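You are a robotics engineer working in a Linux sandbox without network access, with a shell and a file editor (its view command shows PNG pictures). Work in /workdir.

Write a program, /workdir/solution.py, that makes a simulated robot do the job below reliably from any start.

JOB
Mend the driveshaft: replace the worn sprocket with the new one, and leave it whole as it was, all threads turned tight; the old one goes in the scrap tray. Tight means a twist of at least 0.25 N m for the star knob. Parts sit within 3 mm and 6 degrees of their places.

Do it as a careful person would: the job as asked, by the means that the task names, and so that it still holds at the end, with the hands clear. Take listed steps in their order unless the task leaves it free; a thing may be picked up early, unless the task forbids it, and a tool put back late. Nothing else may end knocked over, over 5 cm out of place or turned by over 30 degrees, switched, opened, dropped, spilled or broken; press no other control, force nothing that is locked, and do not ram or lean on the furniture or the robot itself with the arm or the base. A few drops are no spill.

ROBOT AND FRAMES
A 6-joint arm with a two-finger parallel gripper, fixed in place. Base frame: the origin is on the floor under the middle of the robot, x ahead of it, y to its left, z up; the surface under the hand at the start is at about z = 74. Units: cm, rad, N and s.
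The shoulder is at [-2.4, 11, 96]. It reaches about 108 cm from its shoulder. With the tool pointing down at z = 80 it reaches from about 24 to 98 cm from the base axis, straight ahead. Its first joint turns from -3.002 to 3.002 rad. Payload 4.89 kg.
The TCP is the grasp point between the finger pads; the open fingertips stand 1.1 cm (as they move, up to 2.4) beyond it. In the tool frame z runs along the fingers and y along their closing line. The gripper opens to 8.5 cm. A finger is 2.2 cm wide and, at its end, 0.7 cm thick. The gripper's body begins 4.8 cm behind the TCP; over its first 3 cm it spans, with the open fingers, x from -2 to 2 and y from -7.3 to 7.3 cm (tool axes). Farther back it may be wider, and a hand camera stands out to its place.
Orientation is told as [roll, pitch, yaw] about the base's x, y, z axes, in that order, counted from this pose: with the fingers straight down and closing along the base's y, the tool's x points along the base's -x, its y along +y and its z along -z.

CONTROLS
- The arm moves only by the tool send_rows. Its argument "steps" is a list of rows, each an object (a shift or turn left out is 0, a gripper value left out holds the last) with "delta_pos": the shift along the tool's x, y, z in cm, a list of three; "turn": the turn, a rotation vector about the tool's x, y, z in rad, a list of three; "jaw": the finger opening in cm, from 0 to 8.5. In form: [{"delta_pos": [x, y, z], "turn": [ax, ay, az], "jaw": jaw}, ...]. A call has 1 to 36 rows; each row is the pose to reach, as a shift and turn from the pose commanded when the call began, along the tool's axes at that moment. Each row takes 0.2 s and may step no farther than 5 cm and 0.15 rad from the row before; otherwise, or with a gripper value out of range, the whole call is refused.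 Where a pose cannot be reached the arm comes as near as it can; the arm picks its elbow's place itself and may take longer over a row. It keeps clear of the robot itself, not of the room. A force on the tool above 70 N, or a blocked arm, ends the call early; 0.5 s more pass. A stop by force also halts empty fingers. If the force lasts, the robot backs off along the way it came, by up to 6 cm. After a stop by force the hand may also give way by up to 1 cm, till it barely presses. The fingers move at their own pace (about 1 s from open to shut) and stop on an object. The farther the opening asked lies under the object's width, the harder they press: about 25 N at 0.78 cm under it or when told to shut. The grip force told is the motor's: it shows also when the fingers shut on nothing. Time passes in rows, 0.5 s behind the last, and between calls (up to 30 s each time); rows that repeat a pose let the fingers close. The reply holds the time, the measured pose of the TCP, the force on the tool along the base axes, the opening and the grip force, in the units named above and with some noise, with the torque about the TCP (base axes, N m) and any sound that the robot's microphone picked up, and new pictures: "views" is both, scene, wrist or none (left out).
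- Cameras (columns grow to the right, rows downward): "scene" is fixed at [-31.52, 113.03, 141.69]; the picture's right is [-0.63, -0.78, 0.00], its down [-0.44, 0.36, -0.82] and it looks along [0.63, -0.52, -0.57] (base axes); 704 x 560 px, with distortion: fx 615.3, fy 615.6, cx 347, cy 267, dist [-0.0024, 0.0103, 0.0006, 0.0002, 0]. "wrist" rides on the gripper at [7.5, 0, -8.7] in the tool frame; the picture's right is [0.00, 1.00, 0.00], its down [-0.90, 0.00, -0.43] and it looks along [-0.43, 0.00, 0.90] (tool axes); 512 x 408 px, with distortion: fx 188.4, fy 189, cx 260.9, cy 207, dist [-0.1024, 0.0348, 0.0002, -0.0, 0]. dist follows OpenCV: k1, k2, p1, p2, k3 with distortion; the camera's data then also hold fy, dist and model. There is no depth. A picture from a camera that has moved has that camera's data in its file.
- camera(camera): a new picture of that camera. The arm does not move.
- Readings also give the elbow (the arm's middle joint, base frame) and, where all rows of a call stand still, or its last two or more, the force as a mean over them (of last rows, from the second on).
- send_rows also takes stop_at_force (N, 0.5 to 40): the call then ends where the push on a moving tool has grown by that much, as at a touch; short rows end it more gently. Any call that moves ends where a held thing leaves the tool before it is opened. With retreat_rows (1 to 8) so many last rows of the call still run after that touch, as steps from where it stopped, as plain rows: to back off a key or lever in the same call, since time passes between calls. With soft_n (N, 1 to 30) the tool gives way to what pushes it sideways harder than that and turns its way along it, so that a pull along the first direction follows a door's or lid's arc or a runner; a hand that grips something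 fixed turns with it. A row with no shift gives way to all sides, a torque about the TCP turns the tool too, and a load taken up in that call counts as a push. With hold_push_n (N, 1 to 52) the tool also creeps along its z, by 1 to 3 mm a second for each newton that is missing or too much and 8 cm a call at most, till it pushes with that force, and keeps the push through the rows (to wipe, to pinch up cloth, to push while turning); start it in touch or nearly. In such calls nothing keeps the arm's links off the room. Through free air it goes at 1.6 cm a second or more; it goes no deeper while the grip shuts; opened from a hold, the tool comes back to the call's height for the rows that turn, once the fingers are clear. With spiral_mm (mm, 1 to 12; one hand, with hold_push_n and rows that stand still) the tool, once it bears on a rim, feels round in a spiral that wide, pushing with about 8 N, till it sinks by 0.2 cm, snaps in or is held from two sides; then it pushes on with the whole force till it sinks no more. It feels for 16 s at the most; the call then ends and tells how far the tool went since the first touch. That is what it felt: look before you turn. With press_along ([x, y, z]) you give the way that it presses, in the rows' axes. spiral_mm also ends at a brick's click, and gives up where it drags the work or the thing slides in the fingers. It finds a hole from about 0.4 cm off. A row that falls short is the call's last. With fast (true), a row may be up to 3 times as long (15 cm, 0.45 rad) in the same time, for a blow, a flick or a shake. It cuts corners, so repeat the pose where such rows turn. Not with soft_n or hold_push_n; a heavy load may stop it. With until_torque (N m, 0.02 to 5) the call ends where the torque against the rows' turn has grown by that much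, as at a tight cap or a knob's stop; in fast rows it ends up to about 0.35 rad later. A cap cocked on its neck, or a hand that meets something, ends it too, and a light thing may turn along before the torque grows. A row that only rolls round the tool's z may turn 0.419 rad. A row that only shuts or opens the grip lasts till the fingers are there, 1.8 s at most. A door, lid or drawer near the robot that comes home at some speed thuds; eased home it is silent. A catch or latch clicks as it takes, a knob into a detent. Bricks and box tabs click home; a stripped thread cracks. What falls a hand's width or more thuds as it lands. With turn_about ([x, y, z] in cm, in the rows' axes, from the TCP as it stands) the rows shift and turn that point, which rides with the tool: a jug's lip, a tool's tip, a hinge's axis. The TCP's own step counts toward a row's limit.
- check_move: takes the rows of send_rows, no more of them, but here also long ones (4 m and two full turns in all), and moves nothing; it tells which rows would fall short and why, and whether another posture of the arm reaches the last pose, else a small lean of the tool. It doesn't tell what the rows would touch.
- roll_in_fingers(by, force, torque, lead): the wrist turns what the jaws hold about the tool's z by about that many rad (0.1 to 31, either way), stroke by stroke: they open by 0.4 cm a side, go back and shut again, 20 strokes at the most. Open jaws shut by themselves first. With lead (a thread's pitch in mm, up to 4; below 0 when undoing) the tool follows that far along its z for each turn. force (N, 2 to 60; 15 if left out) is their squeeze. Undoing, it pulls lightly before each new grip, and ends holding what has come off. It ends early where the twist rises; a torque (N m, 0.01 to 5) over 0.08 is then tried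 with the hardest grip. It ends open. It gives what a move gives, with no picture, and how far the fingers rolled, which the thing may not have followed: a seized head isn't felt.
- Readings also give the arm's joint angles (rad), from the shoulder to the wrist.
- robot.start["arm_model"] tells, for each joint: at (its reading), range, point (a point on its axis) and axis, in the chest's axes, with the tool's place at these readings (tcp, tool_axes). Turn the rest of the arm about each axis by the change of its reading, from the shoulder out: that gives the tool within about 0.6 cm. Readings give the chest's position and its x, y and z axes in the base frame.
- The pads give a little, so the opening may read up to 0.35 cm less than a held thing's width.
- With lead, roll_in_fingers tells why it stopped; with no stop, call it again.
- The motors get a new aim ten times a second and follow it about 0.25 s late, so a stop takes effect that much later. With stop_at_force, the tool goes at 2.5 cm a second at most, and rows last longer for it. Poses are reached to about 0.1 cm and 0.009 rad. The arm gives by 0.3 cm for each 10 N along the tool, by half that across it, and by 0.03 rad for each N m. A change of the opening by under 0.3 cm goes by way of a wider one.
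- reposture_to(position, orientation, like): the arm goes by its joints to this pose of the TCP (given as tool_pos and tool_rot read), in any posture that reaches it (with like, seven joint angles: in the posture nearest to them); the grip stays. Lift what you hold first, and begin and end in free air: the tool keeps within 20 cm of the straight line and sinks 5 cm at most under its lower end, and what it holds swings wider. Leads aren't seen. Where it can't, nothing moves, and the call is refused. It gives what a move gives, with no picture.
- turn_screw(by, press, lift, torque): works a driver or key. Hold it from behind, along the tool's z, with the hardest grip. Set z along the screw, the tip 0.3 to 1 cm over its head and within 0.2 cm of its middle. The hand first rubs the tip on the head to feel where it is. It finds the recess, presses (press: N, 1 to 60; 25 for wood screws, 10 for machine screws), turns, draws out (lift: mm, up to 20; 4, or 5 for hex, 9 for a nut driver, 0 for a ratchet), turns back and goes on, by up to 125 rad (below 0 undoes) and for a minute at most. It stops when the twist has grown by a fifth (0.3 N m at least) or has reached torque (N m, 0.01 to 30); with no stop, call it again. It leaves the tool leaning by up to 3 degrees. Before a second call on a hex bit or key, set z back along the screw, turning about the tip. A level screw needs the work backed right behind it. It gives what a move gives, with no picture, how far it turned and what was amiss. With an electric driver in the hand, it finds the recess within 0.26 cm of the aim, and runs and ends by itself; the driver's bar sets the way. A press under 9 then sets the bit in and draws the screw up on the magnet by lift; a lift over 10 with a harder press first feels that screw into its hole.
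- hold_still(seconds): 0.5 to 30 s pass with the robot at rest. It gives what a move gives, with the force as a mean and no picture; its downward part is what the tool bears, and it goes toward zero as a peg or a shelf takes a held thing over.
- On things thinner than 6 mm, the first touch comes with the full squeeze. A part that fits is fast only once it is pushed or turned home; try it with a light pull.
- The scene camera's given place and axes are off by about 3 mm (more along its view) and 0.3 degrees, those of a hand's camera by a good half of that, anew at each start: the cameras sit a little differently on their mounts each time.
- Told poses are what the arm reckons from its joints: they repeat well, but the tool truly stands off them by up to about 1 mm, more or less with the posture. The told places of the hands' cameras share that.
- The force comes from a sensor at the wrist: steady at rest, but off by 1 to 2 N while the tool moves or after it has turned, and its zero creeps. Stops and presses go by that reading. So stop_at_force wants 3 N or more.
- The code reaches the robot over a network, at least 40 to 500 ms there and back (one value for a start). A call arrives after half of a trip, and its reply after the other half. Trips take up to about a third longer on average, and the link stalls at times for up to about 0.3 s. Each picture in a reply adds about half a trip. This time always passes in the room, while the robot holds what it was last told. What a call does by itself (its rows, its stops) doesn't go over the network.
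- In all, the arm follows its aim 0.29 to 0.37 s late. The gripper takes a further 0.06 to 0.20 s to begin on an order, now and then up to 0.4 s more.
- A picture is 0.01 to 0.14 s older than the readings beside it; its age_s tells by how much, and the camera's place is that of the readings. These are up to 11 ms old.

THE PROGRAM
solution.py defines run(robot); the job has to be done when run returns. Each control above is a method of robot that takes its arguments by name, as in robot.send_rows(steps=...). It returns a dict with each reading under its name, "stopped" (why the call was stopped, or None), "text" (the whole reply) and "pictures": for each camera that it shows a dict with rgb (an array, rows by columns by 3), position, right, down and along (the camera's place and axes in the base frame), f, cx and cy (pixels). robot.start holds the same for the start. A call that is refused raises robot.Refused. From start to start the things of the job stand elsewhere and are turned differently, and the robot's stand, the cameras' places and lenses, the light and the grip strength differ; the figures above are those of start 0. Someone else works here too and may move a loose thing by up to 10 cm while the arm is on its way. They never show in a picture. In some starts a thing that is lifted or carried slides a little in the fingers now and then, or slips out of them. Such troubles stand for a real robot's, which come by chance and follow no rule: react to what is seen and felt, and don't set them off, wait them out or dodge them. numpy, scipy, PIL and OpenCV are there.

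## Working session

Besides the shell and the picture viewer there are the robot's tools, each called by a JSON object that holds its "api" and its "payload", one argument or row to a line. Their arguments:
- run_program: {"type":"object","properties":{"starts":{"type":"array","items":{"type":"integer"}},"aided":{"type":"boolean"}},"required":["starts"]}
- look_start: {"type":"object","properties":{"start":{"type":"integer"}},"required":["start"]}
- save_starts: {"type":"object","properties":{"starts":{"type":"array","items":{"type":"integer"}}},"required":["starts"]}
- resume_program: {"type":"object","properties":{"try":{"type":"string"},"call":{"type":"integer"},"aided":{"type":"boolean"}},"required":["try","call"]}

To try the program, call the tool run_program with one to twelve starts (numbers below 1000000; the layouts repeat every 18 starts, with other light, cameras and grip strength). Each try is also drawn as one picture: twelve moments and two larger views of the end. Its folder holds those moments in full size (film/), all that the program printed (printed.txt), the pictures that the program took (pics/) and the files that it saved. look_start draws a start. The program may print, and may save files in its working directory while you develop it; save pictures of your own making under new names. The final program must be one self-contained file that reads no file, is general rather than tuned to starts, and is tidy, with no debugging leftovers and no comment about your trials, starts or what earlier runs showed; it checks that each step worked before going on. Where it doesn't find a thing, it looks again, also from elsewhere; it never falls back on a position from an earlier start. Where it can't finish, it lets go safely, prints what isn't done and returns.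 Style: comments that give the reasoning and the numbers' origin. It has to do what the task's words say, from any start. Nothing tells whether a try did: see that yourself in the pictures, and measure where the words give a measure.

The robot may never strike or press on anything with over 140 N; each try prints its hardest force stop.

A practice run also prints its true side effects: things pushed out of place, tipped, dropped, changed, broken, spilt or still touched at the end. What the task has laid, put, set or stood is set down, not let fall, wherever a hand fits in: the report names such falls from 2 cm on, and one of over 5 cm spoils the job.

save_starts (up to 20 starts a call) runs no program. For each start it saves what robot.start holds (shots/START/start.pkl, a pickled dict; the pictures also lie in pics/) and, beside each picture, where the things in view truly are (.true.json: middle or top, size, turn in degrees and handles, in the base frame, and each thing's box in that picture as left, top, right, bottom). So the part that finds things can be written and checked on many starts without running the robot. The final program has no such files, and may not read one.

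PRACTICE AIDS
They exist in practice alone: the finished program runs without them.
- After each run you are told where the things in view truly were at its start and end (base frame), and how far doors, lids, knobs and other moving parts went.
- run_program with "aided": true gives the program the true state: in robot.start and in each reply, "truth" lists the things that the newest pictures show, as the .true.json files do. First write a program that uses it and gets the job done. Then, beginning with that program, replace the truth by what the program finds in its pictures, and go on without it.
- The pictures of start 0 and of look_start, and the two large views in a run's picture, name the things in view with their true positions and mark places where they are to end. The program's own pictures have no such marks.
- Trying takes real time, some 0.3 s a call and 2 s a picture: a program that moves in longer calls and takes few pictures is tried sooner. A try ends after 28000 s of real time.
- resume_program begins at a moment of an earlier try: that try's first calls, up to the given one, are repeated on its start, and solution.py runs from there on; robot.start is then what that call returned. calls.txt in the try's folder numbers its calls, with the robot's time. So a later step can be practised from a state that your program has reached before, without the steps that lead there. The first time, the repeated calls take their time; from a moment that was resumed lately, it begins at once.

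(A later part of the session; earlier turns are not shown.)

```bash
cd /workdir && cat dev/main.py
```

```text
"""Replace the worn sprocket on the conveyor drive shaft.

The upright square shaft carries, from below, a sprocket, a spacer collar and a star knob on a
threaded stud. Knob and collar come off and wait on the table, the worn sprocket goes into the
scrap tray, then the new sprocket, the collar and the knob go on, and the knob is turned tight.

Colour tells roughly where a part is; its outline, fitted to the picture's edges, tells exactly.
The hand camera also sees what the fingers hold, so each part is measured again in the hand just
before it is put anywhere. Units: cm, rad, N, N m. Poses are 4 x 4 matrices; a part's frame has
its origin in the middle of its foot and z up its axis.
"""
from dataclasses import dataclass

import cv2
import numpy as np
from numpy.linalg import inv, norm
from scipy.spatial.transform import Rotation

TABLE = 74.0         # the work surface, from the task
STUD_TOP = 12.9      # over the table, where the loose knob is felt to land
TRAY_FLOOR = 0.4     # over the table
PITCH = 0.175        # the knob's rise in one turn (M12)
TRAVEL = TABLE + 19  # TCP height at which the fingertips clear the knob on the shaft (14.8 + 2.4)
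OVERVIEW = TABLE + 32  # TCP height for wide looks; it clears the leaflet (27 high) too
OPEN = 8.5
STROKE = np.radians(300)  # five of the knob's six lobes, and within the wrist's 350 degrees
TIGHT = 0.25         # the twist that the task asks for
TWIST_AIM = 0.45     # leaves room for the sensor's scatter; the fingers yield at about 0.55


class Unfinished(Exception):
    """The job cannot go on."""


class Mishap(Exception):
    """A part is not where it should be; it has to be found and taken again."""


# ---------------------------------------------------------------------------- geometry

DOWN = np.diag([-1.0, 1.0, -1.0, 1.0])  # the tool's axes at roll = pitch = yaw = 0


def pose(place=(0, 0, 0), turn=(0, 0, 0)):
    out = np.eye(4)
    out[:3, :3] = Rotation.from_rotvec(turn).as_matrix()
    out[:3, 3] = place
    return out


def level(xy, z, yaw=0.0):
    return pose((xy[0], xy[1], z), (0, 0, yaw))


def spin(angle):
    return pose(turn=(0, 0, angle))


def rise(height):
    return pose((0, 0, height))


def apply(frame, points):
    return np.asarray(points) @ frame[:3, :3].T + frame[:3, 3]


def yaw_of(frame):
    """Read off the y axis, so that it holds for an upright part and for the tool alike."""
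    return np.arctan2(-frame[0, 1], frame[1, 1])


def tilt_of(frame):
    return np.arccos(np.clip(frame[2, 2], -1, 1))


def wrap(angle, period=2 * np.pi):
    return (angle + period / 2) % period - period / 2


def heading(angle):
    return np.stack([np.cos(angle), np.sin(angle)], -1)


def bearing(xy):
    """The tool yaw that centres the wrist joint there and keeps the camera on the robot's side."""
    return np.arctan2(xy[1], xy[0])


def facing(frame, fold, yaw):
    """Of the poses that look the same for a part of this symmetry, the one nearest to a yaw."""
    alike = [frame @ spin(2 * np.pi * k / fold) for k in range(fold)]
    return min(alike, key=lambda other: abs(wrap(yaw_of(other) - yaw)))


def grid(centre, half, step, z):
    line = np.arange(-half, half + step / 2, step)
    x, y = np.meshgrid(centre[0] + line, centre[1] + line)
    return np.stack([x, y, np.full_like(x, z)], -1)


# ---------------------------------------------------------------------------- the parts

def circle(radius):
    return lambda a: np.full_like(a, radius)


def square(side, corner=np.inf):
    return lambda a: np.minimum(side / 2 / np.maximum(abs(np.cos(a)), abs(np.sin(a))), corner)


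def star(a):
    return 2.16 + 0.276 * np.cos(6 * a)


def teeth(a):
    """Twenty teeth; a gap between two lies square to each side of the bore."""
    return np.interp(abs(np.degrees(a) % 18 - 9), [0, 2, 4, 6.5], [6.53, 6.5, 6.12, 5.64])


@dataclass
class Prism:
    """A slab with an outline r(angle). `count` points on each rim are looked for in pictures:
    "sharp" rims show wherever their face does, "round" ones only against the background, and a
    "bore" is a sharp rim round a hole. With no points, the slab only hides others."""
    radius: callable
    low: float
    high: float
    count: int = 0
    rim: str = "round"


class Shape:
    """A stack of prisms on one axis."""

    def __init__(self, *prisms):
        self.solids = [p for p in prisms if p.rim != "bore"]
        points, tangents, faces, rounded, hull = [], [], [], [], []
        for p in prisms:
            a = (np.arange(p.count or 24) + 0.5) * 2 * np.pi / (p.count or 24)
            before, rim, after = (p.radius(a + d)[:, None] * heading(a + d) for d in (-0.005, 0, 0.005))
            along = (after - before) / norm(after - before, axis=1)[:, None]
            for z, face in ((p.low, -1), (p.high, 1)):
                hull.append(np.c_[rim, np.full_like(a, z)])
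                if p.count:
                    points.append(hull[-1])
                    tangents.append(np.c_[along, np.zeros_like(a)])
                    faces += [face] * p.count
                    rounded += [p.rim == "round"] * p.count
        self.points, self.tangents, self.hull = np.vstack(points), np.vstack(tangents), np.vstack(hull)
        self.faces, self.rounded = np.array(faces), np.array(rounded)

    def edges(self, eye):
        """The rim points that show from `eye` (in the shape's frame), and their tangents."""
        sight = eye - self.points
        sight /= norm(sight, axis=1)[:, None]
        face = sight[:, 2] * self.faces > 0
        wall = sight[:, 0] * self.tangents[:, 1] > sight[:, 1] * self.tangents[:, 0]
        shown = np.flatnonzero(np.where(self.rounded, face != wall, face))
        for p in self.solids:
            start, way = self.points[shown], sight[shown]
            span = np.clip((np.array([p.low, p.high]) - start[:, 2:]) / (way[:, 2:] + 1e-9), 0.2, 14)
            steps = np.linspace(span[:, 0], span[:, 1], 12, axis=1)
            x, y, z = np.moveaxis(start[:, None] + way[:, None] * steps[..., None], -1, 0)
            inside = (z > p.low - 0.01) & (z < p.high + 0.01)
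            inside &= np.hypot(x, y) < p.radius(np.arctan2(y, x)) - 0.03
            shown = shown[~inside.any(1)]
        return self.points[shown], self.tangents[shown]


@dataclass(eq=False)
class Part:
    name: str
    shape: Shape
    fold: int            # it looks the same so many times in a turn
    radius: float        # of the patch of colour that it makes from above,
    patch_z: float       # and that patch's height over its foot
    colour: callable     # a test on (light, red, blue): see View.colours
    seat: float = 0.0    # its foot's height over the table when it is on the shaft
    width: float = 0.0   # the opening that holds it
    grip_z: float = 0.0  # TCP over its foot: the fingertips then end 0.5 over what is below them

    @property
    def grip(self):
        return rise(self.grip_z) @ DOWN


# Sizes are those that fit close pictures of the parts from several sides. The colour limits lie
# about halfway between each part's colour and the table's or the next most similar part's.
KNOB = Part("star knob", Shape(Prism(star, 1.4, 2.8, 96), Prism(circle(1.9), 0, 0.25)),
            6, 2.3, 2.1, lambda light, red, blue: (light < -0.5) & (red < 0.3) & (red + blue > 0.08),
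            seat=11.9, width=4.44, grip_z=2.7)
COLLAR = Part("spacer collar", Shape(Prism(circle(2.14), 0, 1.98, 48), Prism(square(2.52), 0, 2, 40, "bore")),
              4, 2.2, 1.3, lambda light, red, blue: (blue < -0.4) & (red < 0.7),
              seat=9.9, width=4.37, grip_z=2.65)
HUB, BORE = Prism(circle(2.57), 1.8, 4.3, 48, "sharp"), Prism(square(2.51), 0, 4.4, 48, "bore")
NEW = Part("new sprocket", Shape(Prism(teeth, 0, 1.8, 160, "sharp"), HUB, BORE),
           4, 6.0, 1.8, lambda light, red, blue: (light > 0.25) & (red < 0.25) & (blue > -0.12),
           seat=5.5, width=5.11, grip_z=4.55)
# Worn teeth have no dependable outline, so only the circle of their roots is looked for.
WORN = Part("worn sprocket", Shape(Prism(circle(5.62), 0, 1.8, 40, "sharp"), HUB, BORE),
            4, 5.9, 1.8, lambda light, red, blue: (blue < -0.12) & (red > 0.13) & (red < 0.55),
            seat=5.5, width=5.11, grip_z=4.55)
TRAY = Part("scrap tray", Shape(Prism(square(20.1, 13.7), 0, 3.0, 120, "sharp")),
            4, 11.0, 2.0, lambda light, red, blue: (red > 0.58) & (blue > -0.4))
# The shaft's foot plate, with the stack that hides some of it. The shaft is square to it.
PLATE = Shape(Prism(square(14.84), 0, 0.82, 120, "sharp"),
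              Prism(circle(6.7), 5.5, 7.3), Prism(circle(2.8), 7.3, 14.9))


# ---------------------------------------------------------------------------- seeing

def sample(image, pixels):
    flat = pixels.astype(np.float32).reshape(-1, pixels.shape[-2], 2)
    out = cv2.remap(image, flat[..., 0], flat[..., 1], cv2.INTER_LINEAR)
    return out.reshape(pixels.shape[:-1] + image.shape[2:])


def camera_pose(picture):
    out = np.eye(4)
    out[:3] = np.array([picture[key] for key in ("right", "down", "along", "position")]).T
    return out


class View:
    """One picture, with the pose of the camera that took it."""

    def __init__(self, picture, frame):
        self.picture, self.frame = picture, frame
        self.rgb = picture["rgb"].astype(np.float32)
        self.clear = np.zeros(self.rgb.shape[:2], np.float32)  # 1 where nothing known is in the way
        self.clear[3:-3, 3:-3] = 1
        self._slopes = {}

    def pixels(self, points):
        """Pixels of points given in the camera's frame; those far out of view get -99."""
        p = self.picture
        k1, k2, p1, p2, k3 = p.get("dist", np.zeros(5))
        depth = np.maximum(points[..., 2], 1e-3)
        x, y = points[..., 0] / depth, points[..., 1] / depth
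        r2 = x * x + y * y
        gain = 1 + r2 * (k1 + r2 * (k2 + r2 * k3))
        u = p["cx"] + p["f"] * (x * gain + 2 * p1 * x * y + p2 * (r2 + 2 * x * x))
        v = p["cy"] + p.get("fy", p["f"]) * (y * gain + 2 * p2 * x * y + p1 * (r2 + 2 * y * y))
        return np.where((r2 < 9)[..., None], np.stack([u, v], -1), -99)

    def project(self, points):
        return self.pixels(apply(inv(self.frame), points))

    def scale(self, point):
        """Pixels to a centimetre there."""
        return self.picture["f"] / max(apply(inv(self.frame), point)[2], 5.0)

    def hide(self, points):
        cv2.fillConvexPoly(self.clear, cv2.convexHull(self.project(points).round().astype(np.int32)), 0)

    def hide_hand(self, tool, opening):
        """Leave out the fingers and the gripper's body (the task's sizes, with a little margin)."""
        tip, pad = 2.55 - 1.3 * (opening / OPEN) ** 2.5, opening / 2 - 0.12
        finger = [(1.3, pad, tip), (1.3, pad + 1.1, tip), (1.3, pad, -2.6), (1.3, pad + 3.2, -2.0)]
        links = [(1.5, pad, -2.0), (1.5, pad + 3.7, -2.0), (2.0, 1.3, -4.8), (2.0, 8.5, -4.8)]
        for corners in (finger, links):
            for side in (-1, 1):
                self.hide(apply(tool, [(x * s, y * side, z) for x, y, z in corners for s in (-1, 1)]))
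        self.clear[int(self.project(apply(tool, (2.0, 0, -4.8)))[1]):] = 0

    def colours(self):
        """log G, log R/G and log B/G, each less the table's value, so that exposure and colour
        cast drop out. The table is the greenest quarter of the picture."""
        red, green, blue = np.moveaxis(np.log(cv2.GaussianBlur(self.rgb, (0, 0), 1.2) + 6), -1, 0)
        tones = np.stack([green, red - green, blue - green], -1)
        some = cv2.blur(tones, (7, 7))[::4, ::4][self.clear[::4, ::4] > 0]
        some = some[some[:, 0] > np.median(some[:, 0]) - 0.3]
        greyness = some[:, 1] + some[:, 2]
        return np.moveaxis(tones - np.median(some[greyness <= np.percentile(greyness, 25)], 0), -1, 0)

    def slopes(self, blur):
        """Gradients of the colours' square roots, which lifts edges in the shade."""
        if blur not in self._slopes:
            image = np.sqrt(cv2.GaussianBlur(self.rgb, (0, 0), blur))
            self._slopes[blur] = cv2.Scharr(image, -1, 1, 0) / 32, cv2.Scharr(image, -1, 0, 1) / 32
        return self._slopes[blur]

    def outline(self, points, tangents):
        """Pixels and unit normals of edge points that are given in the base frame."""
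        pixels = self.project(points)
        along = self.project(points + 0.01 * tangents) - pixels
        return pixels, along[..., ::-1] * (1, -1) / (norm(along, axis=-1)[..., None] + 1e-9)

    def agreement(self, shape, frame, shifts=((0, 0, 0),), blur=0.8):
        """For each shift of a pose, how well the picture's edges run along the outline:
        1 for all of it, about 0 for a plain or a patterned ground."""
        points, tangents = shape.edges(apply(inv(frame), self.frame[:3, 3]))
        pixels, normals = self.outline(apply(frame, points) + np.array(shifts)[:, None],
                                       tangents @ frame[:3, :3].T)
        gx, gy = (sample(g, pixels) for g in self.slopes(blur))
        across = ((gx * normals[..., :1] + gy * normals[..., 1:]) ** 2).sum(-1)
        whole = (gx ** 2 + gy ** 2).sum(-1)
        grain = (0.12 / blur) ** 2  # slopes as weak as the cameras' noise count little
        seen = sample(self.clear, pixels)
        total = ((2 * across - whole) / (whole + grain) * seen).sum(-1)
        return total / np.maximum(seen.sum(-1), 0.4 * len(points))

    def match(self, shape, frame, reach):
        """For each outline point, the strongest near edge within `reach` pixels across it."""
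        points, tangents = shape.edges(apply(inv(frame), self.frame[:3, 3]))
        pixels, normals = self.outline(apply(frame, points), tangents @ frame[:3, :3].T)
        offsets = np.arange(-reach, reach + 0.01, 0.2)
        probes = pixels[:, None] + offsets[:, None] * normals[:, None]
        gx, gy = (sample(g, probes) for g in self.slopes(0.8))
        slope = norm(gx * normals[:, None, :1] + gy * normals[:, None, 1:], axis=-1)
        slope = cv2.GaussianBlur(slope, (11, 1), 2.0)
        peaks = np.pad((slope[:, 1:-1] >= slope[:, 2:]) & (slope[:, 1:-1] > slope[:, :-2]), ((0, 0), (1, 1)))
        slope = slope * peaks * sample(self.clear, probes)
        best = (slope * np.exp(-0.5 * (offsets / reach) ** 2)).argmax(1)
        strength = slope[np.arange(len(best)), best]
        weights = strength ** 2 / (strength ** 2 + 0.09) * sample(self.clear, pixels)
        return points, pixels + offsets[best, None] * normals, normals, weights


def adjust(layout, spread, reaches=(4, 3, 2, 2)):
    """Robust Gauss-Newton fit of outlines to edges. layout(x) lists (view, shape, pose);
    x starts at zero and is expected to stay within about `spread` of it."""
    spread = np.array(spread, float)
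    x = np.zeros(len(spread))
    for reach in reaches:
        matches = [view.match(shape, frame, reach) for view, shape, frame in layout(x * spread)]
        weights = np.concatenate([m[3] for m in matches])
< truncated lines 329-569 >
        knob, _ = search(views[1], KNOB.shape, KNOB.fold, plate @ rise(KNOB.seat), 1.0)
        on_plate = level((0, 0), KNOB.seat, yaw_of(knob) - yaw_of(plate))
        plate = level(knob[:2, 3], TABLE, yaw_of(plate))

        def layout(x):
            foot, error = plate @ level(x[:2], 0, x[2]), pose(x[4:7], x[7:])
            # Shifting the world by the inverse of the camera's error gives the same picture.
            return [(view, shape, view.frame @ inv(view.frame @ error) @ frame) for view in views
                    for shape, frame in ((PLATE, foot), (KNOB.shape, foot @ on_plate @ spin(x[3])))]

        # The task puts the mount's error at about 0.2 cm and 0.2 degrees.
        x = adjust(layout, [1, 1, 0.2, 0.2] + [0.25] * 3 + [0.004] * 3, reaches=(7, 5, 3, 2, 2))
        if np.mean([view.agreement(shape, frame)[0] for view, shape, frame in layout(x)]) < GOOD_FIT:
            return False
        self.arm.mount = self.arm.mount @ pose(x[4:7], x[7:])
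        self.shaft = facing(plate @ level(x[:2], 0, x[2]), 4, bearing(xy))
        self.where = {part: self.shaft @ rise(part.seat) for part in (WORN, COLLAR)}
        self.where[KNOB] = plate @ level(x[:2], 0, x[2]) @ on_plate @ spin(x[3])
        return True

    # ------------------------------------------------------------------ finding loose things

    def look(self):
        view = self.arm.look()
        self.check_grip()
        return view

    def look_past(self):
        """A look for other things than the held part, which is left out of it."""
        view = self.look()
        if self.held:
            view.hide(apply(self.arm.tool @ self.in_hand, self.held.shape.hull * 1.08))
        return view

    def recognise(self, view, part):
        """The part's pose in this view: where it was last, or anywhere upright on the table."""
        if part in self.where:
            frame, score = refine([view], part.shape, self.where[part], RESTING)
            if score > GOOD_FIT:
                return frame
        return spot(view, part, TABLE, self.axis, 55)

    def find(self, part):
        """Look for a part: from here, from the room, and then from all round the shaft."""
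        frame = self.recognise(self.look_past(), part)
        if frame is None:
            places = patches(self.arm.look_from_room(), part, TABLE, self.axis, 55)
            places += [self.axis + 24 * heading(bearing(self.axis) + a) for a in (np.pi, 1.8, -1.8, 0)]
            for xy in places:
                self.go_over(xy * min(1, 88 / norm(xy), 1 - 5 / norm(xy)), OVERVIEW)
                frame = self.recognise(self.look_past(), part)
                if frame is not None:
                    break
            else:
                raise Unfinished(f"the {part.name} was not found")
        self.where[part] = frame
        return frame

    def note_bare(self, view):
        light, red, blue = view.colours()
        table = (light > -0.75) & (light < 0.35) & (abs(red + blue) < 0.11) & (abs(red - blue) < 0.12)
        pixels = view.project(self.ground)
        seen = sample(view.clear, pixels) > 0.99
        self.bare[seen] = sample(cv2.medianBlur(table.astype(np.uint8), 5), pixels)[seen]

    def free_place(self):
        """The bare place nearest to the shaft's front with room for the open fingers (7.3)."""
        room = 0.5 * cv2.distanceTransform(np.pad(self.bare, 1), cv2.DIST_L2, 5)[1:-1, 1:-1]
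        front = self.axis - 12 * heading(bearing(self.axis))
        cost = norm(self.ground[..., :2] - front, axis=-1) + 12 * np.maximum(8.5 - room, 0)
        best = np.unravel_index(cost.argmin(), cost.shape)
        if room[best] < 5.5:
            raise Unfinished("there is no free place on the table")
        return self.ground[best][:2]

    # ------------------------------------------------------------------ taking and putting

    def grip_for(self, part):
        frame = self.where[part]
        return facing(frame, part.fold, bearing(frame[:2, 3])) @ part.grip

    def close_on(self, part):
        """1.6 under the width is the full squeeze, with travel left to show a loss."""
        self.arm.jaw(part.width - 1.6)
        if abs(self.arm.opening - part.width) > 0.3:
            self.arm.jaw(OPEN)
            raise Mishap(f"the fingers did not close on the {part.name}")
        self.held = part
        self.in_hand = inv(self.arm.tool) @ facing(self.where[part], part.fold, yaw_of(self.arm.tool))

    def release(self, opening=OPEN):
        self.where[self.held], self.held = self.arm.tool @ self.in_hand, None
        self.arm.jaw(opening)

    def take(self, part):
        """Grip a part wherever it stands, and lift it clear of the stud."""
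        if part not in self.where:
            self.find(part)
        for _ in range(8):
            # It may be moved while the hand is on its way, so look again at each stage.
            self.go_over(self.where[part][:2, 3])
            self.find(part)
            grip = self.grip_for(part)
            self.go_over(grip[:2, 3], yaw=yaw_of(grip))
            if self.approach(part):
                self.close_on(part)
                self.lift()
                return
        raise Unfinished(f"the hand did not get to the {part.name}")

    def approach(self, part):
        for height, touch in ((4.5, None), (0, 8)):
            grip = self.grip_for(part)
            if not self.move(rise(height) @ grip, 0.5 if touch else 3.0, touch):
                return False
            frame = self.recognise(self.look(), part)
            if frame is None:
                return False
            moved = norm(frame[:3, 3] - self.where[part][:3, 3])
            self.where[part] = frame
            if moved > 0.8:
                return False
        self.arm.settle(facing(frame, part.fold, yaw_of(grip)) @ part.grip)
        return True

    def lift(self):
        foot = self.arm.tool @ self.in_hand
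        goal = rise(TABLE + STUD_TOP + 1.5 - foot[2, 3]) @ self.arm.tool
        if norm(foot[:2, 3] - self.axis) > 1:
            self.move(goal, 3.0)
        elif not self.move(goal, 0.5, touch=15):
            raise Mishap(f"the {self.held.name} sticks on the shaft")

    def measure_held(self):
        """See how the part sits in the fingers now."""
        view, part, tool = self.look(), self.held, self.arm.tool
        frame, score = refine([view], part.shape, tool @ self.in_hand, LOOSE)
        if score < GOOD_FIT:
            raise Mishap(f"the {part.name} does not show in the fingers")
        self.in_hand = inv(tool) @ frame
        return frame

    def carry(self, xy):
        self.go_over(xy, self.arm.tool[2, 3])

    def set_down(self, xy, floor):
        """Lower the held part level till its support is felt, and let go."""
        frame = self.measure_held()
        goal = level(xy, floor, yaw_of(frame))
        self.move(rise(5.5) @ goal @ inv(self.in_hand), 3.0)  # over anything that may lie there
        self.measure_held()
        if self.move(rise(1.0) @ goal @ inv(self.in_hand), 0.5, touch=6):
            self.move(rise(-0.6) @ goal @ inv(self.in_hand), 0.15, touch=4)
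        if abs(self.measure_held()[2, 3] - floor) > 0.5:
            self.lift()
            return False
        self.release()
        return True

    def park(self, part):
        for _ in range(4):
            self.carry(self.free_place())
            self.note_bare(self.look_past())
            place = self.free_place()
            self.carry(place)
            if self.set_down(place, TABLE):
                self.where[part] = level(self.where[part][:2, 3], TABLE, yaw_of(self.where[part]))
                self.go_over(place)
                self.note_bare(self.look())
                return
        raise Unfinished(f"the {part.name} could not be set down")

    def scrap(self, part):
        for _ in range(6):
            place = self.where[TRAY][:2, 3]
            self.carry(place)
            if norm(self.find(TRAY)[:2, 3] - self.arm.tool[:2, 3]) < 1.5 and self.set_down(place, TABLE + TRAY_FLOOR):
                self.go_over(place)
                # The tray is 19.4 wide inside and the sprocket 13.
                if abs((inv(self.find(TRAY)) @ self.find(part))[:2, 3]).max() > 3.7:
                    raise Mishap("the worn sprocket is not in the tray")
                return
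        raise Unfinished("the worn sprocket could not be set into the tray")

    def line_up(self, target):
        """Bring the held part to a pose, and see that it is there."""
        for _ in range(4):
            self.move(target @ inv(self.in_hand))
            self.arm.settle(target @ inv(self.in_hand))
            off = inv(target) @ self.measure_held()
            if norm(off[:2, 3]) < 0.1 and tilt_of(off) < 0.025 and abs(yaw_of(off)) < 0.025:
                return

    def slide_on(self, part):
        """Put a square bore over the shaft, whose 0.25 chamfer takes up what error is left."""
        seat = self.shaft @ rise(part.seat)
        self.measure_held()
        self.lift()
        self.carry(self.axis)
        for _ in range(4):
            self.measure_held()
            self.line_up(self.shaft @ rise(STUD_TOP + 0.6))
            self.move(rise(-0.6) @ seat @ inv(self.in_hand), 0.35, touch=12)
            if abs(self.measure_held()[2, 3] - seat[2, 3]) < 0.3:
                break
            self.lift()
        else:
            raise Unfinished(f"the {part.name} does not go down the shaft")
        self.release()
        frame, score = refine([self.look()], part.shape, seat, LOOSE)
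        if score < GOOD_FIT or norm(frame[:3, 3] - seat[:3, 3]) > 0.3:
            raise Mishap(f"the {part.name} is not on its seat")

    def deliver(self, part, put):
        for _ in range(6):
            try:
                if self.held is None:
                    self.take(part)
                return put(part)
            except Mishap as mishap:
                print(f"Trying again: {mishap}.")
                if self.held is None:
                    self.arm.jaw(OPEN)
        raise Unfinished(f"the {part.name} could not be brought to its place")

    # ------------------------------------------------------------------ the thread

    def grip_knob(self, side):
        """Grip the knob on the stud over two pairs of lobes, with the wrist wound to one side."""
        ahead = bearing(self.axis)
        frame, score = search(self.look(), KNOB.shape, KNOB.fold, self.where[KNOB], 0.2, (0.05, 0.05, 0.2, 0, 0, 0.2))
        if score < GOOD_FIT:
            raise Mishap("the star knob does not show on the stud")
        self.where[KNOB] = level(self.axis, frame[2, 3], yaw_of(frame))
        grip = facing(self.where[KNOB], KNOB.fold, ahead + side * (STROKE / 2 - 0.3)) @ KNOB.grip
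        self.turn_wrist(yaw_of(grip))
        self.arm.settle(grip)
        self.close_on(KNOB)

    def stroke(self, side):
        """The turn from here to the other end of the wrist's swing."""
        return np.clip(side * STROKE / 2 - wrap(yaw_of(self.arm.tool) - bearing(self.axis)), -STROKE, STROKE)

    def knob_is_fast(self):
        """Pull by 0.45 cm, about 12 N on the arm's spring: a threaded knob does not come along."""
        before = self.arm.tool[2, 3]
        up = self.arm.tool[2, :3] * 0.45
        self.arm.send([{"delta_pos": up.tolist()}] * 3)
        fast = self.arm.tool[2, 3] - before < 0.15
        if fast:
            self.arm.send([{"delta_pos": (-up).tolist()}])
        self.check_grip()
        return fast

    def unscrew(self):
        self.go_over(self.axis, yaw=yaw_of(self.arm.tool))
        self.move(level(self.axis, TABLE + KNOB.seat, yaw_of(self.arm.tool)) @ KNOB.grip, 0.5, touch=8)
        for _ in range(14):  # the thread is five and a half turns long
            self.grip_knob(-1)
            self.arm.screw(self.axis, self.stroke(1))
            if not self.knob_is_fast():
                self.lift()
                return
            self.release(6.5)
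        raise Unfinished("the star knob does not come off")

    def start_thread(self, part):
        self.measure_held()
        self.lift()
        self.carry(self.axis)
        for _ in range(4):
            yaw = bearing(self.axis) + STROKE / 2
            self.turn_wrist(yaw)
            self.line_up(level(self.axis, TABLE + STUD_TOP + 0.6, yaw_of(self.measure_held())))
            self.move(rise(-1.3) @ self.arm.tool, 0.08, touch=5)
            self.arm.screw(self.axis, self.stroke(-1), lead=0, hold_push_n=6, until_torque=0.4)
            if self.knob_is_fast():
                self.release(6.5)
                return
            self.lift()
        raise Unfinished("the star knob does not take the thread")

    def tighten(self):
        for _ in range(14):
            self.grip_knob(1)
            free = self.arm.screw(self.axis, self.stroke(-1), until_torque=0.25)
            self.release(6.5)
            if not free and self.where[KNOB][2, 3] < TABLE + KNOB.seat + 0.2:
                break
        else:
            raise Unfinished("the star knob does not run down to the collar")
        self.grip_knob(0.3)
        self.release(6.5)
        zero = self.arm.twist(2)
        self.close_on(KNOB)
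        for _ in range(40):
            self.arm.screw(self.axis, -0.05)
            if self.arm.twist(5) - zero > TWIST_AIM or self.arm.opening > KNOB.width + 0.22:
                twist = self.arm.twist(12) - zero
                if twist > 0.38 or self.arm.opening > KNOB.width + 0.22:
                    break
        self.release()
        print(f"The star knob is tight with {twist:.2f} N m.")

    # ------------------------------------------------------------------ the whole

    def survey(self):
        self.find_shaft()
        for part in (TRAY, NEW):
            self.find(part)

    def steps(self):
        return [("find the shaft, the tray and the new sprocket", self.survey),
                ("unscrew the star knob", self.unscrew),
                ("set the star knob aside", lambda: self.deliver(KNOB, self.park)),
                ("set the spacer collar aside", lambda: self.deliver(COLLAR, self.park)),
                ("put the worn sprocket in the scrap tray", lambda: self.deliver(WORN, self.scrap)),
                ("fit the new sprocket", lambda: self.deliver(NEW, self.slide_on)),
                ("fit the spacer collar", lambda: self.deliver(COLLAR, self.slide_on)),
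                ("start the star knob on its thread", lambda: self.deliver(KNOB, self.start_thread)),
                ("tighten the star knob", self.tighten)]

    def withdraw(self):
        self.arm.jaw(OPEN)
        self.arm.move(rise(max(OVERVIEW - self.arm.tool[2, 3], 0)) @ self.arm.tool)


def run(robot):
    job = Job(robot)
    steps = job.steps()
    try:
        while steps:
            steps[0][1]()
            steps.pop(0)
        print("The drive shaft is mended.")
    except (Unfinished, Mishap, robot.Refused) as trouble:
        print(f"Stopped: {trouble}. Not done: {'; '.join(name for name, _ in steps)}.")
    job.withdraw()
```

```bash
cd /workdir && cat dev/wrap.py dev/mont.py dev/rect.py; ls dev runs
```

```text
# ---- development only: logs calls, fits and truth
import pickle as _pk, time as _time, traceback as _tb, sys as _sys
np.set_printoptions(precision=2, suppress=True, linewidth=200)
def _fmt(T): return '%s y%.1f t%.1f' % (T[:3,3], np.degrees(yaw_of(T)), np.degrees(tilt_of(T)))
def _who():
    n=[f.name for f in _tb.extract_stack() if not f.name.startswith(('_','<')) and f.name not in ('run','send','call','deliver')]
    return '>'.join(n[-4:])
class _Log:
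    def __init__(s, robot):
        s.r=robot; s.start=robot.start; s.Refused=robot.Refused; s.L=[]; s.truth={}; s.keep('start',{},robot.start)
    def keep(s,name,kw,r):
        d=dict(r); d['pictures']={k:dict(p,rgb=cv2.imencode('.png',p['rgb'])[1]) for k,p in r.get('pictures',{}).items()}
        s.L.append((name,kw,d))
        if d['pictures']:
            for t in r.get('truth') or []:
                if 'centre' in t: s.truth[t['name']]=t
    def __getattr__(s,name):
        def call(**kw):
            r=getattr(s.r,name)(**kw); s.keep(name,kw,r)
            if 'tool_pos' in r:
                ex=[l for l in r['text'].split('\n') if not l.startswith(('chest','elbow','joint','t:','tool_','contact','mean f','ft_','width','grasp','stopped','stops so','taken'))]
                print('#%d'%(len(s.L)-1),_who(),'t%.0f'%r['t'],r['tool_pos'],r['tool_rot'],'F',r['contact_force'],'Tz',r['ft_torque'][2],'w',r['width'],r['grasp_force'],('STOP '+r['stopped'][:110]) if r['stopped'] else '',('EXTRA %s'%ex) if ex else '')
            else: print('#%d'%(len(s.L)-1),_who(),name)
            return r
        return call
_refine=refine; _run=run; _search=search; _adjust=adjust; _deep=[0]
def _tell(kind,shape,f,sc):
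    part=[p for p in (KNOB,COLLAR,NEW,WORN,TRAY) if p.shape is shape]; t=_log.truth.get(part[0].name) if part else None
    print('   ',kind,part[0].name if part else 'plate',_who(),'score %.2f'%sc,_fmt(f),('| true %s foot %s y%s t%s'%(t['centre'],t['foot_top_z'][0],t['yaw'],t['tilt'])) if t else '')
def refine(views,shape,*a,**k):
    f,sc=_refine(views,shape,*a,**k)
    if not _deep[0]: _tell('fit',shape,f,sc)
    return f,sc
def search(view,shape,*a,**k):
    _deep[0]+=1; f,sc=_search(view,shape,*a,**k); _deep[0]-=1
    if not _deep[0]: _tell('search',shape,f,sc)
    return f,sc
def adjust(layout,spread,*a,**k):
    x=_adjust(layout,spread,*a,**k)
    if len(x)>6: print('    calib',np.round(x[:7],3),x[7:]*1000,np.array([v.agreement(s,f)[0] for v,s,f in layout(x)]))
    return x
def run(robot):
    global _log
    _log=_Log(robot); t=_time.process_time()
    try: _run(_log)
    finally:
        if not getattr(robot,'__dict__',{}).get('replay'): _pk.dump(_log.L,open('log.pkl','wb'))
        print('cpu %.0f'%(_time.process_time()-t)); print(' '*2600)
import sys,pickle,numpy as np,cv2
# usage: mont.py out cols scale x0,y0,x1,y1|- files...
out,cols,sc,box=sys.argv[1],int(sys.argv[2]),float(sys.argv[3]),sys.argv[4]
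ims=[]
for f in sys.argv[5:]:
    if f.endswith('.pkl'):
        d=pickle.load(open(f,'rb')); im=list(d['pictures'].values())[0]['rgb'][:,:,::-1].copy()
    else: im=cv2.imread(f)
    if box!='-':
        x0,y0,x1,y1=map(int,box.split(',')); im=im[y0:y1,x0:x1]
    im=cv2.resize(im,None,fx=sc,fy=sc,interpolation=cv2.INTER_CUBIC if sc>1 else cv2.INTER_AREA)
    if ims: im=cv2.resize(im,ims[0].shape[1::-1])
    cv2.putText(im,'/'.join(f.split('/')[-3:]).replace('pics/','').replace('runs/','')[-34:],(3,14),0,.5,(0,255,255),1)
    ims.append(im)
while len(ims)%cols: ims.append(ims[0]*0)
cv2.imwrite(out,np.vstack([np.hstack(ims[i:i+cols]) for i in range(0,len(ims),cols)]))
import pickle,glob,numpy as np,cv2
def load(pat):
    d=pickle.load(open(sorted(glob.glob('/workdir/runs/'+pat))[0],'rb')); p=list(d['pictures'].values())[0]; p['d']=d; return p
def proj(p,P):
    Q=(P-p['position'])@np.array([p['right'],p['down'],p['along']]).T
    x,y=Q[...,0]/Q[...,2],Q[...,1]/Q[...,2]; k1,k2,p1,p2,k3=p['dist']; r=x*x+y*y; g=1+r*(k1+r*(k2+r*k3))
    return np.stack([p['cx']+p['f']*(x*g+2*p1*x*y+p2*(r+2*x*x)),p['cy']+p['fy']*(y*g+p1*(r+2*y*y)+2*p2*x*y)],-1)
def rect(p,c,yaw,half,n=600,gam=.6):
    t=(np.arange(n)+.5-n/2)*2*half/n; X,Y=np.meshgrid(t,-t); a=np.radians(yaw)
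    P=np.stack([c[0]+X*np.cos(a)-Y*np.sin(a),c[1]+X*np.sin(a)+Y*np.cos(a),X*0+c[2]],-1)
    uv=proj(p,P).astype('f4'); im=cv2.remap(p['rgb'],uv[...,0],uv[...,1],cv2.INTER_CUBIC)[:,:,::-1]
    im=(255*(im/255)**gam).astype('u1').copy()
    for i in range(-int(half),int(half)+1):
        for j in range(-int(half),int(half)+1):
            cv2.circle(im,(int(n/2+i*n/2/half),int(n/2+j*n/2/half)),1,(0,0,255) if i*j else (0,255,255),-1)
    return im
if __name__=='__main__':
  L=[rect(load('002*/00*pkl'),[36.5,43.2,78.4],131,3.5),rect(load('002*/00*pkl'),[36.5,43.2,76],131,7),rect(load('005*/03*pkl'),[19.34,60.44,76.9],105,3.5),
   rect(load('005*/11*pkl'),[25.06,51.98,76],-45,3.5),rect(load('005*/24*pkl'),[39.24,60.46,74.8],-45,9),rect(load('005*/18*pkl'),[39.24,60.46,85.4],-45,3.5)]
  cv2.imwrite('/tmp/a.png',np.vstack([np.hstack(L[:3]),np.hstack(L[3:])]))
dev:
base.py
dims.py
e1.py
e2.py
e3.py
e4.py
e5.py
main.py
meas.py
mont.py
rect.py
t1.py
v0.py
wrap.py

runs:
002_start0
003_start0
004_start0
005_start0
006_start0
007_start0
008_start0
008_start1
```

```bash
cd /workdir && sed -n 325,572p dev/main.py
```

```text
    for reach in reaches:
        matches = [view.match(shape, frame, reach) for view, shape, frame in layout(x * spread)]
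        weights = np.concatenate([m[3] for m in matches])

        def misses(at):
            return np.concatenate([((view.project(apply(frame, points)) - found) * normals).sum(1)
                                   for (view, _, frame), (points, found, normals, _)
                                   in zip(layout(at * spread), matches)])

        miss = misses(x)
        slopes = np.array([(misses(x + 1e-3 * unit) - miss) / 1e-3 for unit in np.eye(len(x))]).T
        step = np.zeros_like(x)
        for _ in range(6):
            trust = weights / (1 + ((miss + slopes @ step) / (reach / 4)) ** 2)
            step = -np.linalg.solve(slopes.T * trust @ slopes + np.eye(len(x)), slopes.T @ (trust * miss) + x)
        x += step
    return x * spread


RESTING = (0.5, 0.5, 0, 0, 0, 0.2)       # a part on a level support can only shift and turn
LOOSE = (0.5, 0.5, 0.5, 0.1, 0.1, 0.2)
GOOD_FIT = 0.45


def refine(views, shape, frame, spread):
    """The pose near `frame` that fits the pictures best, and its agreement."""
    x = adjust(lambda x: [(view, shape, frame @ pose(x[:3], x[3:])) for view in views], spread)
    frame = frame @ pose(x[:3], x[3:])
    return frame, np.mean([view.agreement(shape, frame)[0] for view in views])


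def search(view, shape, fold, frame, reach, spread=RESTING):
    """Like refine, but first try every turn and every level shift within `reach` cm."""
    size, scale = norm(shape.points[:, :2], axis=1).max(), view.scale(frame[:3, 3])
    step = max(reach / 7, 1.2 / scale)
    blur = max(0.8, round(0.5 * step * scale, 1))
    shifts = grid((0, 0), reach, step, 0).reshape(-1, 3)
    tries = []
    for angle in np.arange(0, 2 * np.pi / fold, np.clip(step / size, 0.05, 0.12)):
        scores = view.agreement(shape, frame @ spin(angle), shifts, blur)
        tries.append((scores.max(), pose(shifts[scores.argmax()]) @ frame @ spin(angle)))
    # The sprocket's teeth fit at five turns of which one suits the bore, so compare the peaks.
    peaks = [t for i, t in enumerate(tries) if t[0] >= max(tries[i - 1][0], tries[(i + 1) % len(tries)][0])]
    peaks.sort(key=lambda t: -t[0])
    return max((refine([view], shape, start, spread) for score, start in peaks[:5]
                if score >= peaks[0][0] - 0.15), key=lambda fit: fit[1])


def patches(view, part, foot_z, centre, half, most=3):
    """Middles of the round patches of a part's colour and size, the likeliest first."""
    step = part.radius / 8
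    places = grid(centre, half, step, foot_z + part.patch_z)
    pixels = view.project(places)
    seen = sample(view.clear, pixels)
    coloured = sample(part.colour(*view.colours()).astype(np.float32), pixels) * seen
    away = norm(grid((0, 0), 12, 1, 0.0), axis=-1)
    shares = []
    for zone in (away <= 8, (away > 9.5) & (away <= 12)):
        kernel = (zone / zone.sum()).astype(np.float32)
        shares.append(cv2.filter2D(coloured, -1, kernel) / np.maximum(cv2.filter2D(seen, -1, kernel), 0.4))
    score = shares[0] - shares[1]
    found = []
    while len(found) < most and score.max() > 0.25:
        found.append(places[np.unravel_index(score.argmax(), score.shape)][:2])
        score[norm(places[..., :2] - found[-1], axis=-1) < 1.5 * part.radius] = 0
    return found


def spot(view, part, foot_z, centre, half):
    """The pose of a part that stands upright at this height, or None."""
    for xy in patches(view, part, foot_z, centre, half):
        frame, score = search(view, part.shape, part.fold, level(xy, foot_z), max(1.0, 0.22 * part.radius))
        if score > GOOD_FIT:
            return frame
    return None


# ---------------------------------------------------------------------------- moving

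class Arm:
    """Moves by poses in the base frame, and keeps the newest readings."""

    def __init__(self, robot):
        self.robot, self.reading = robot, robot.start
        # The hand camera is placed through the tool's pose, so that what it finds is in the same
        # reckoning as the moves. Job.measure_shaft corrects this mount.
        self.mount = inv(self.tool) @ camera_pose(robot.start["pictures"]["wrist"])

    @property
    def tool(self):
        turn = Rotation.from_euler("xyz", self.reading["tool_rot"]).as_rotvec()
        return pose(self.reading["tool_pos"], turn) @ DOWN

    @property
    def opening(self):
        return self.reading["width"]

    def send(self, rows, **options):
        """Run rows; tell whether they ran to their end."""
        self.reading = self.robot.send_rows(steps=rows, **options)
        return not self.reading["stopped"]

    def move(self, goal, pace=4.0, touch=None):
        """Go straight to a pose, at most `pace` cm a row; with `touch`, stop at that force."""
        way = inv(self.tool) @ goal
        shift, turn = way[:3, 3], Rotation.from_matrix(way[:3, :3]).as_rotvec()
        rows = max(norm(shift) / pace, norm(turn) / 0.148, 0.5)
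        if rows > 24:
            return self.move(self.tool @ pose(shift / 2, turn / 2), pace, touch) and self.move(goal, pace, touch)
        if touch:
            shares = np.linspace(0, 1, int(np.ceil(rows)) + 1)[1:]
        else:  # ease in and out, which is 1.5 times the mean speed at the middle
            shares = np.linspace(0, 1, int(np.ceil(1.5 * rows)) + 1)[1:]
            shares = shares ** 2 * (3 - 2 * shares)
        steps = [{"delta_pos": (s * shift).tolist(), "turn": (s * turn).tolist()} for s in shares]
        return self.send(steps, **({"stop_at_force": touch} if touch else {}))

    def settle(self, goal):
        """A move ends up to 0.1 cm off; short ones after it take most of that out."""
        for _ in range(3):
            off = inv(self.tool) @ goal
            if norm(off[:3, 3]) < 0.05 and Rotation.from_matrix(off[:3, :3]).magnitude() < 0.007:
                break
            self.move(goal)

    def jaw(self, opening):
        self.send([{"jaw": float(opening)}] * 3)

    def screw(self, axis_xy, angle, pace=0.148, lead=PITCH, **options):
        """Turn about an upright axis, anticlockwise from above, rising as the thread does."""
        tool, steps = self.tool, []
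        for a in np.linspace(0, angle, int(np.ceil(abs(angle) / pace)) + 1)[1:]:
            there = level(axis_xy, lead * a / (2 * np.pi), a) @ inv(level(axis_xy, 0)) @ tool
            steps.append({"delta_pos": (inv(tool) @ there)[:3, 3].tolist(), "turn": (a * tool[2, :3]).tolist()})
        return self.send(steps, **options)

    def twist(self, count):
        """Mean torque about the vertical. With the knob in the grip, one reading scatters by 0.17."""
        values = []
        for _ in range(count):
            self.reading = self.robot.hold_still(seconds=0.5)
            values.append(self.reading["ft_torque"][2])
        return np.mean(values)

    def look(self):
        """A picture from the hand, after a still row, so that its age does not matter."""
        self.send([{"delta_pos": [0, 0, 0]}], views="wrist")
        view = View(self.reading["pictures"]["wrist"], self.tool @ self.mount)
        view.hide_hand(self.tool, self.opening)
        return view

    def look_from_room(self):
        picture = self.robot.camera(camera="scene")["pictures"]["scene"]
        return View(picture, camera_pose(picture))


# ---------------------------------------------------------------------------- the job

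class Job:
    def __init__(self, robot):
        self.arm = Arm(robot)
        self.shaft = None    # the pose of the shaft's foot on the table
        self.where = {}      # each part's pose when it was last seen
        self.held = None     # the part in the fingers,
        self.in_hand = None  # and its pose in the tool's frame
        self.ground = None   # places on the table round the shaft,
        self.bare = None     # and which of them were last seen bare

    @property
    def axis(self):
        return self.shaft[:2, 3]

    # ------------------------------------------------------------------ getting about

    def check_grip(self):
        """The fingers are told to shut well under the part's width, so they close in if it goes."""
        if self.held and self.arm.opening < self.held.width - 0.8:
            part, self.held = self.held, None
            self.where[part] = self.arm.tool @ self.in_hand
            raise Mishap(f"the {part.name} slipped out of the fingers")

    def move(self, goal, pace=4.0, touch=None):
        """Arm.move with checks; only a move with `touch` may end early."""
        arrived = self.arm.move(goal, pace, touch)
        if not arrived and self.held:
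            self.arm.twist(1)
        self.check_grip()
        if not arrived and not touch:
            raise Mishap(f"the arm was stopped: {self.arm.reading['stopped']}")
        if arrived and norm(self.arm.tool[:3, 3] - goal[:3, 3]) > 1.5:
            raise Unfinished(f"the arm does not reach {goal[:3, 3].round(1)}")
        return arrived

    def go_over(self, xy, z=TRAVEL, yaw=None):
        """Up to a clear height, then across with the tool pointing down."""
        tool = self.arm.tool
        if tool[2, 3] < z - 0.5:
            self.move(rise(z - tool[2, 3]) @ tool)
        self.move(level(xy, z, bearing(xy) if yaw is None else yaw) @ DOWN)

    def turn_wrist(self, yaw):
        """Turn on the spot the way that stays within the wrist's range, which may be the long one."""
        xy = self.arm.tool[:2, 3]
        angle = wrap(yaw - bearing(xy)) - wrap(yaw_of(self.arm.tool) - bearing(xy))
        for _ in range(2):
            self.arm.screw(xy, angle / 2 + 1e-6, lead=0)

    # ------------------------------------------------------------------ finding the shaft

    def stacks(self, view):
        """Places where the worn sprocket's brown shows with the knob's black over it."""
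        dark = KNOB.colour(*view.colours()).astype(np.float32)
        return [xy for xy in patches(view, WORN, TABLE + WORN.seat, (0, 0), 105, most=5)
                if 30 < norm(xy) < 100
                and sample(dark, view.project(grid(xy, 1.5, 0.5, TABLE + KNOB.seat + 2.5))).mean() > 0.2]

    def find_shaft(self):
        ahead = bearing(self.arm.tool[:2, 3])
        self.arm.jaw(OPEN)
        for swing in (None, 0, 0.6, -0.6, -1.2, 0, 1.2):
            if swing is None:
                view = self.arm.look_from_room()
            else:
                self.go_over(55 * heading(ahead + swing), OVERVIEW)
                view = self.arm.look()
            for xy in self.stacks(view):
                # From 12 cm short of it, the camera also sees the table on the robot's side.
                self.go_over(xy - 12 * heading(bearing(xy)), OVERVIEW)
                overview = self.arm.look()
                plate, score = search(overview, PLATE, 4, level(xy, TABLE), 2.5)
                if score > GOOD_FIT and self.measure_shaft(plate):
                    self.ground = grid(self.axis, 40, 0.5, TABLE)
                    self.bare = np.zeros(self.ground.shape[:2], np.uint8)
                    self.note_bare(overview)
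                    return
        raise Unfinished("the drive shaft was not found")

    def measure_shaft(self, plate):
        """Fit the shaft's place and the camera's mount together. An error of the mount turns with
        the hand and the shaft does not, so looks from three sides tell the two apart."""
        xy, views = plate[:2, 3], []
        for side in (np.pi / 2, 0, -np.pi / 2):
            self.go_over(xy, yaw=bearing(xy) + side)
            views.append(self.arm.look())
        knob, _ = search(views[1], KNOB.shape, KNOB.fold, plate @ rise(KNOB.seat), 1.0)
        on_plate = level((0, 0), KNOB.seat, yaw_of(knob) - yaw_of(plate))
        plate = level(knob[:2, 3], TABLE, yaw_of(plate))
```

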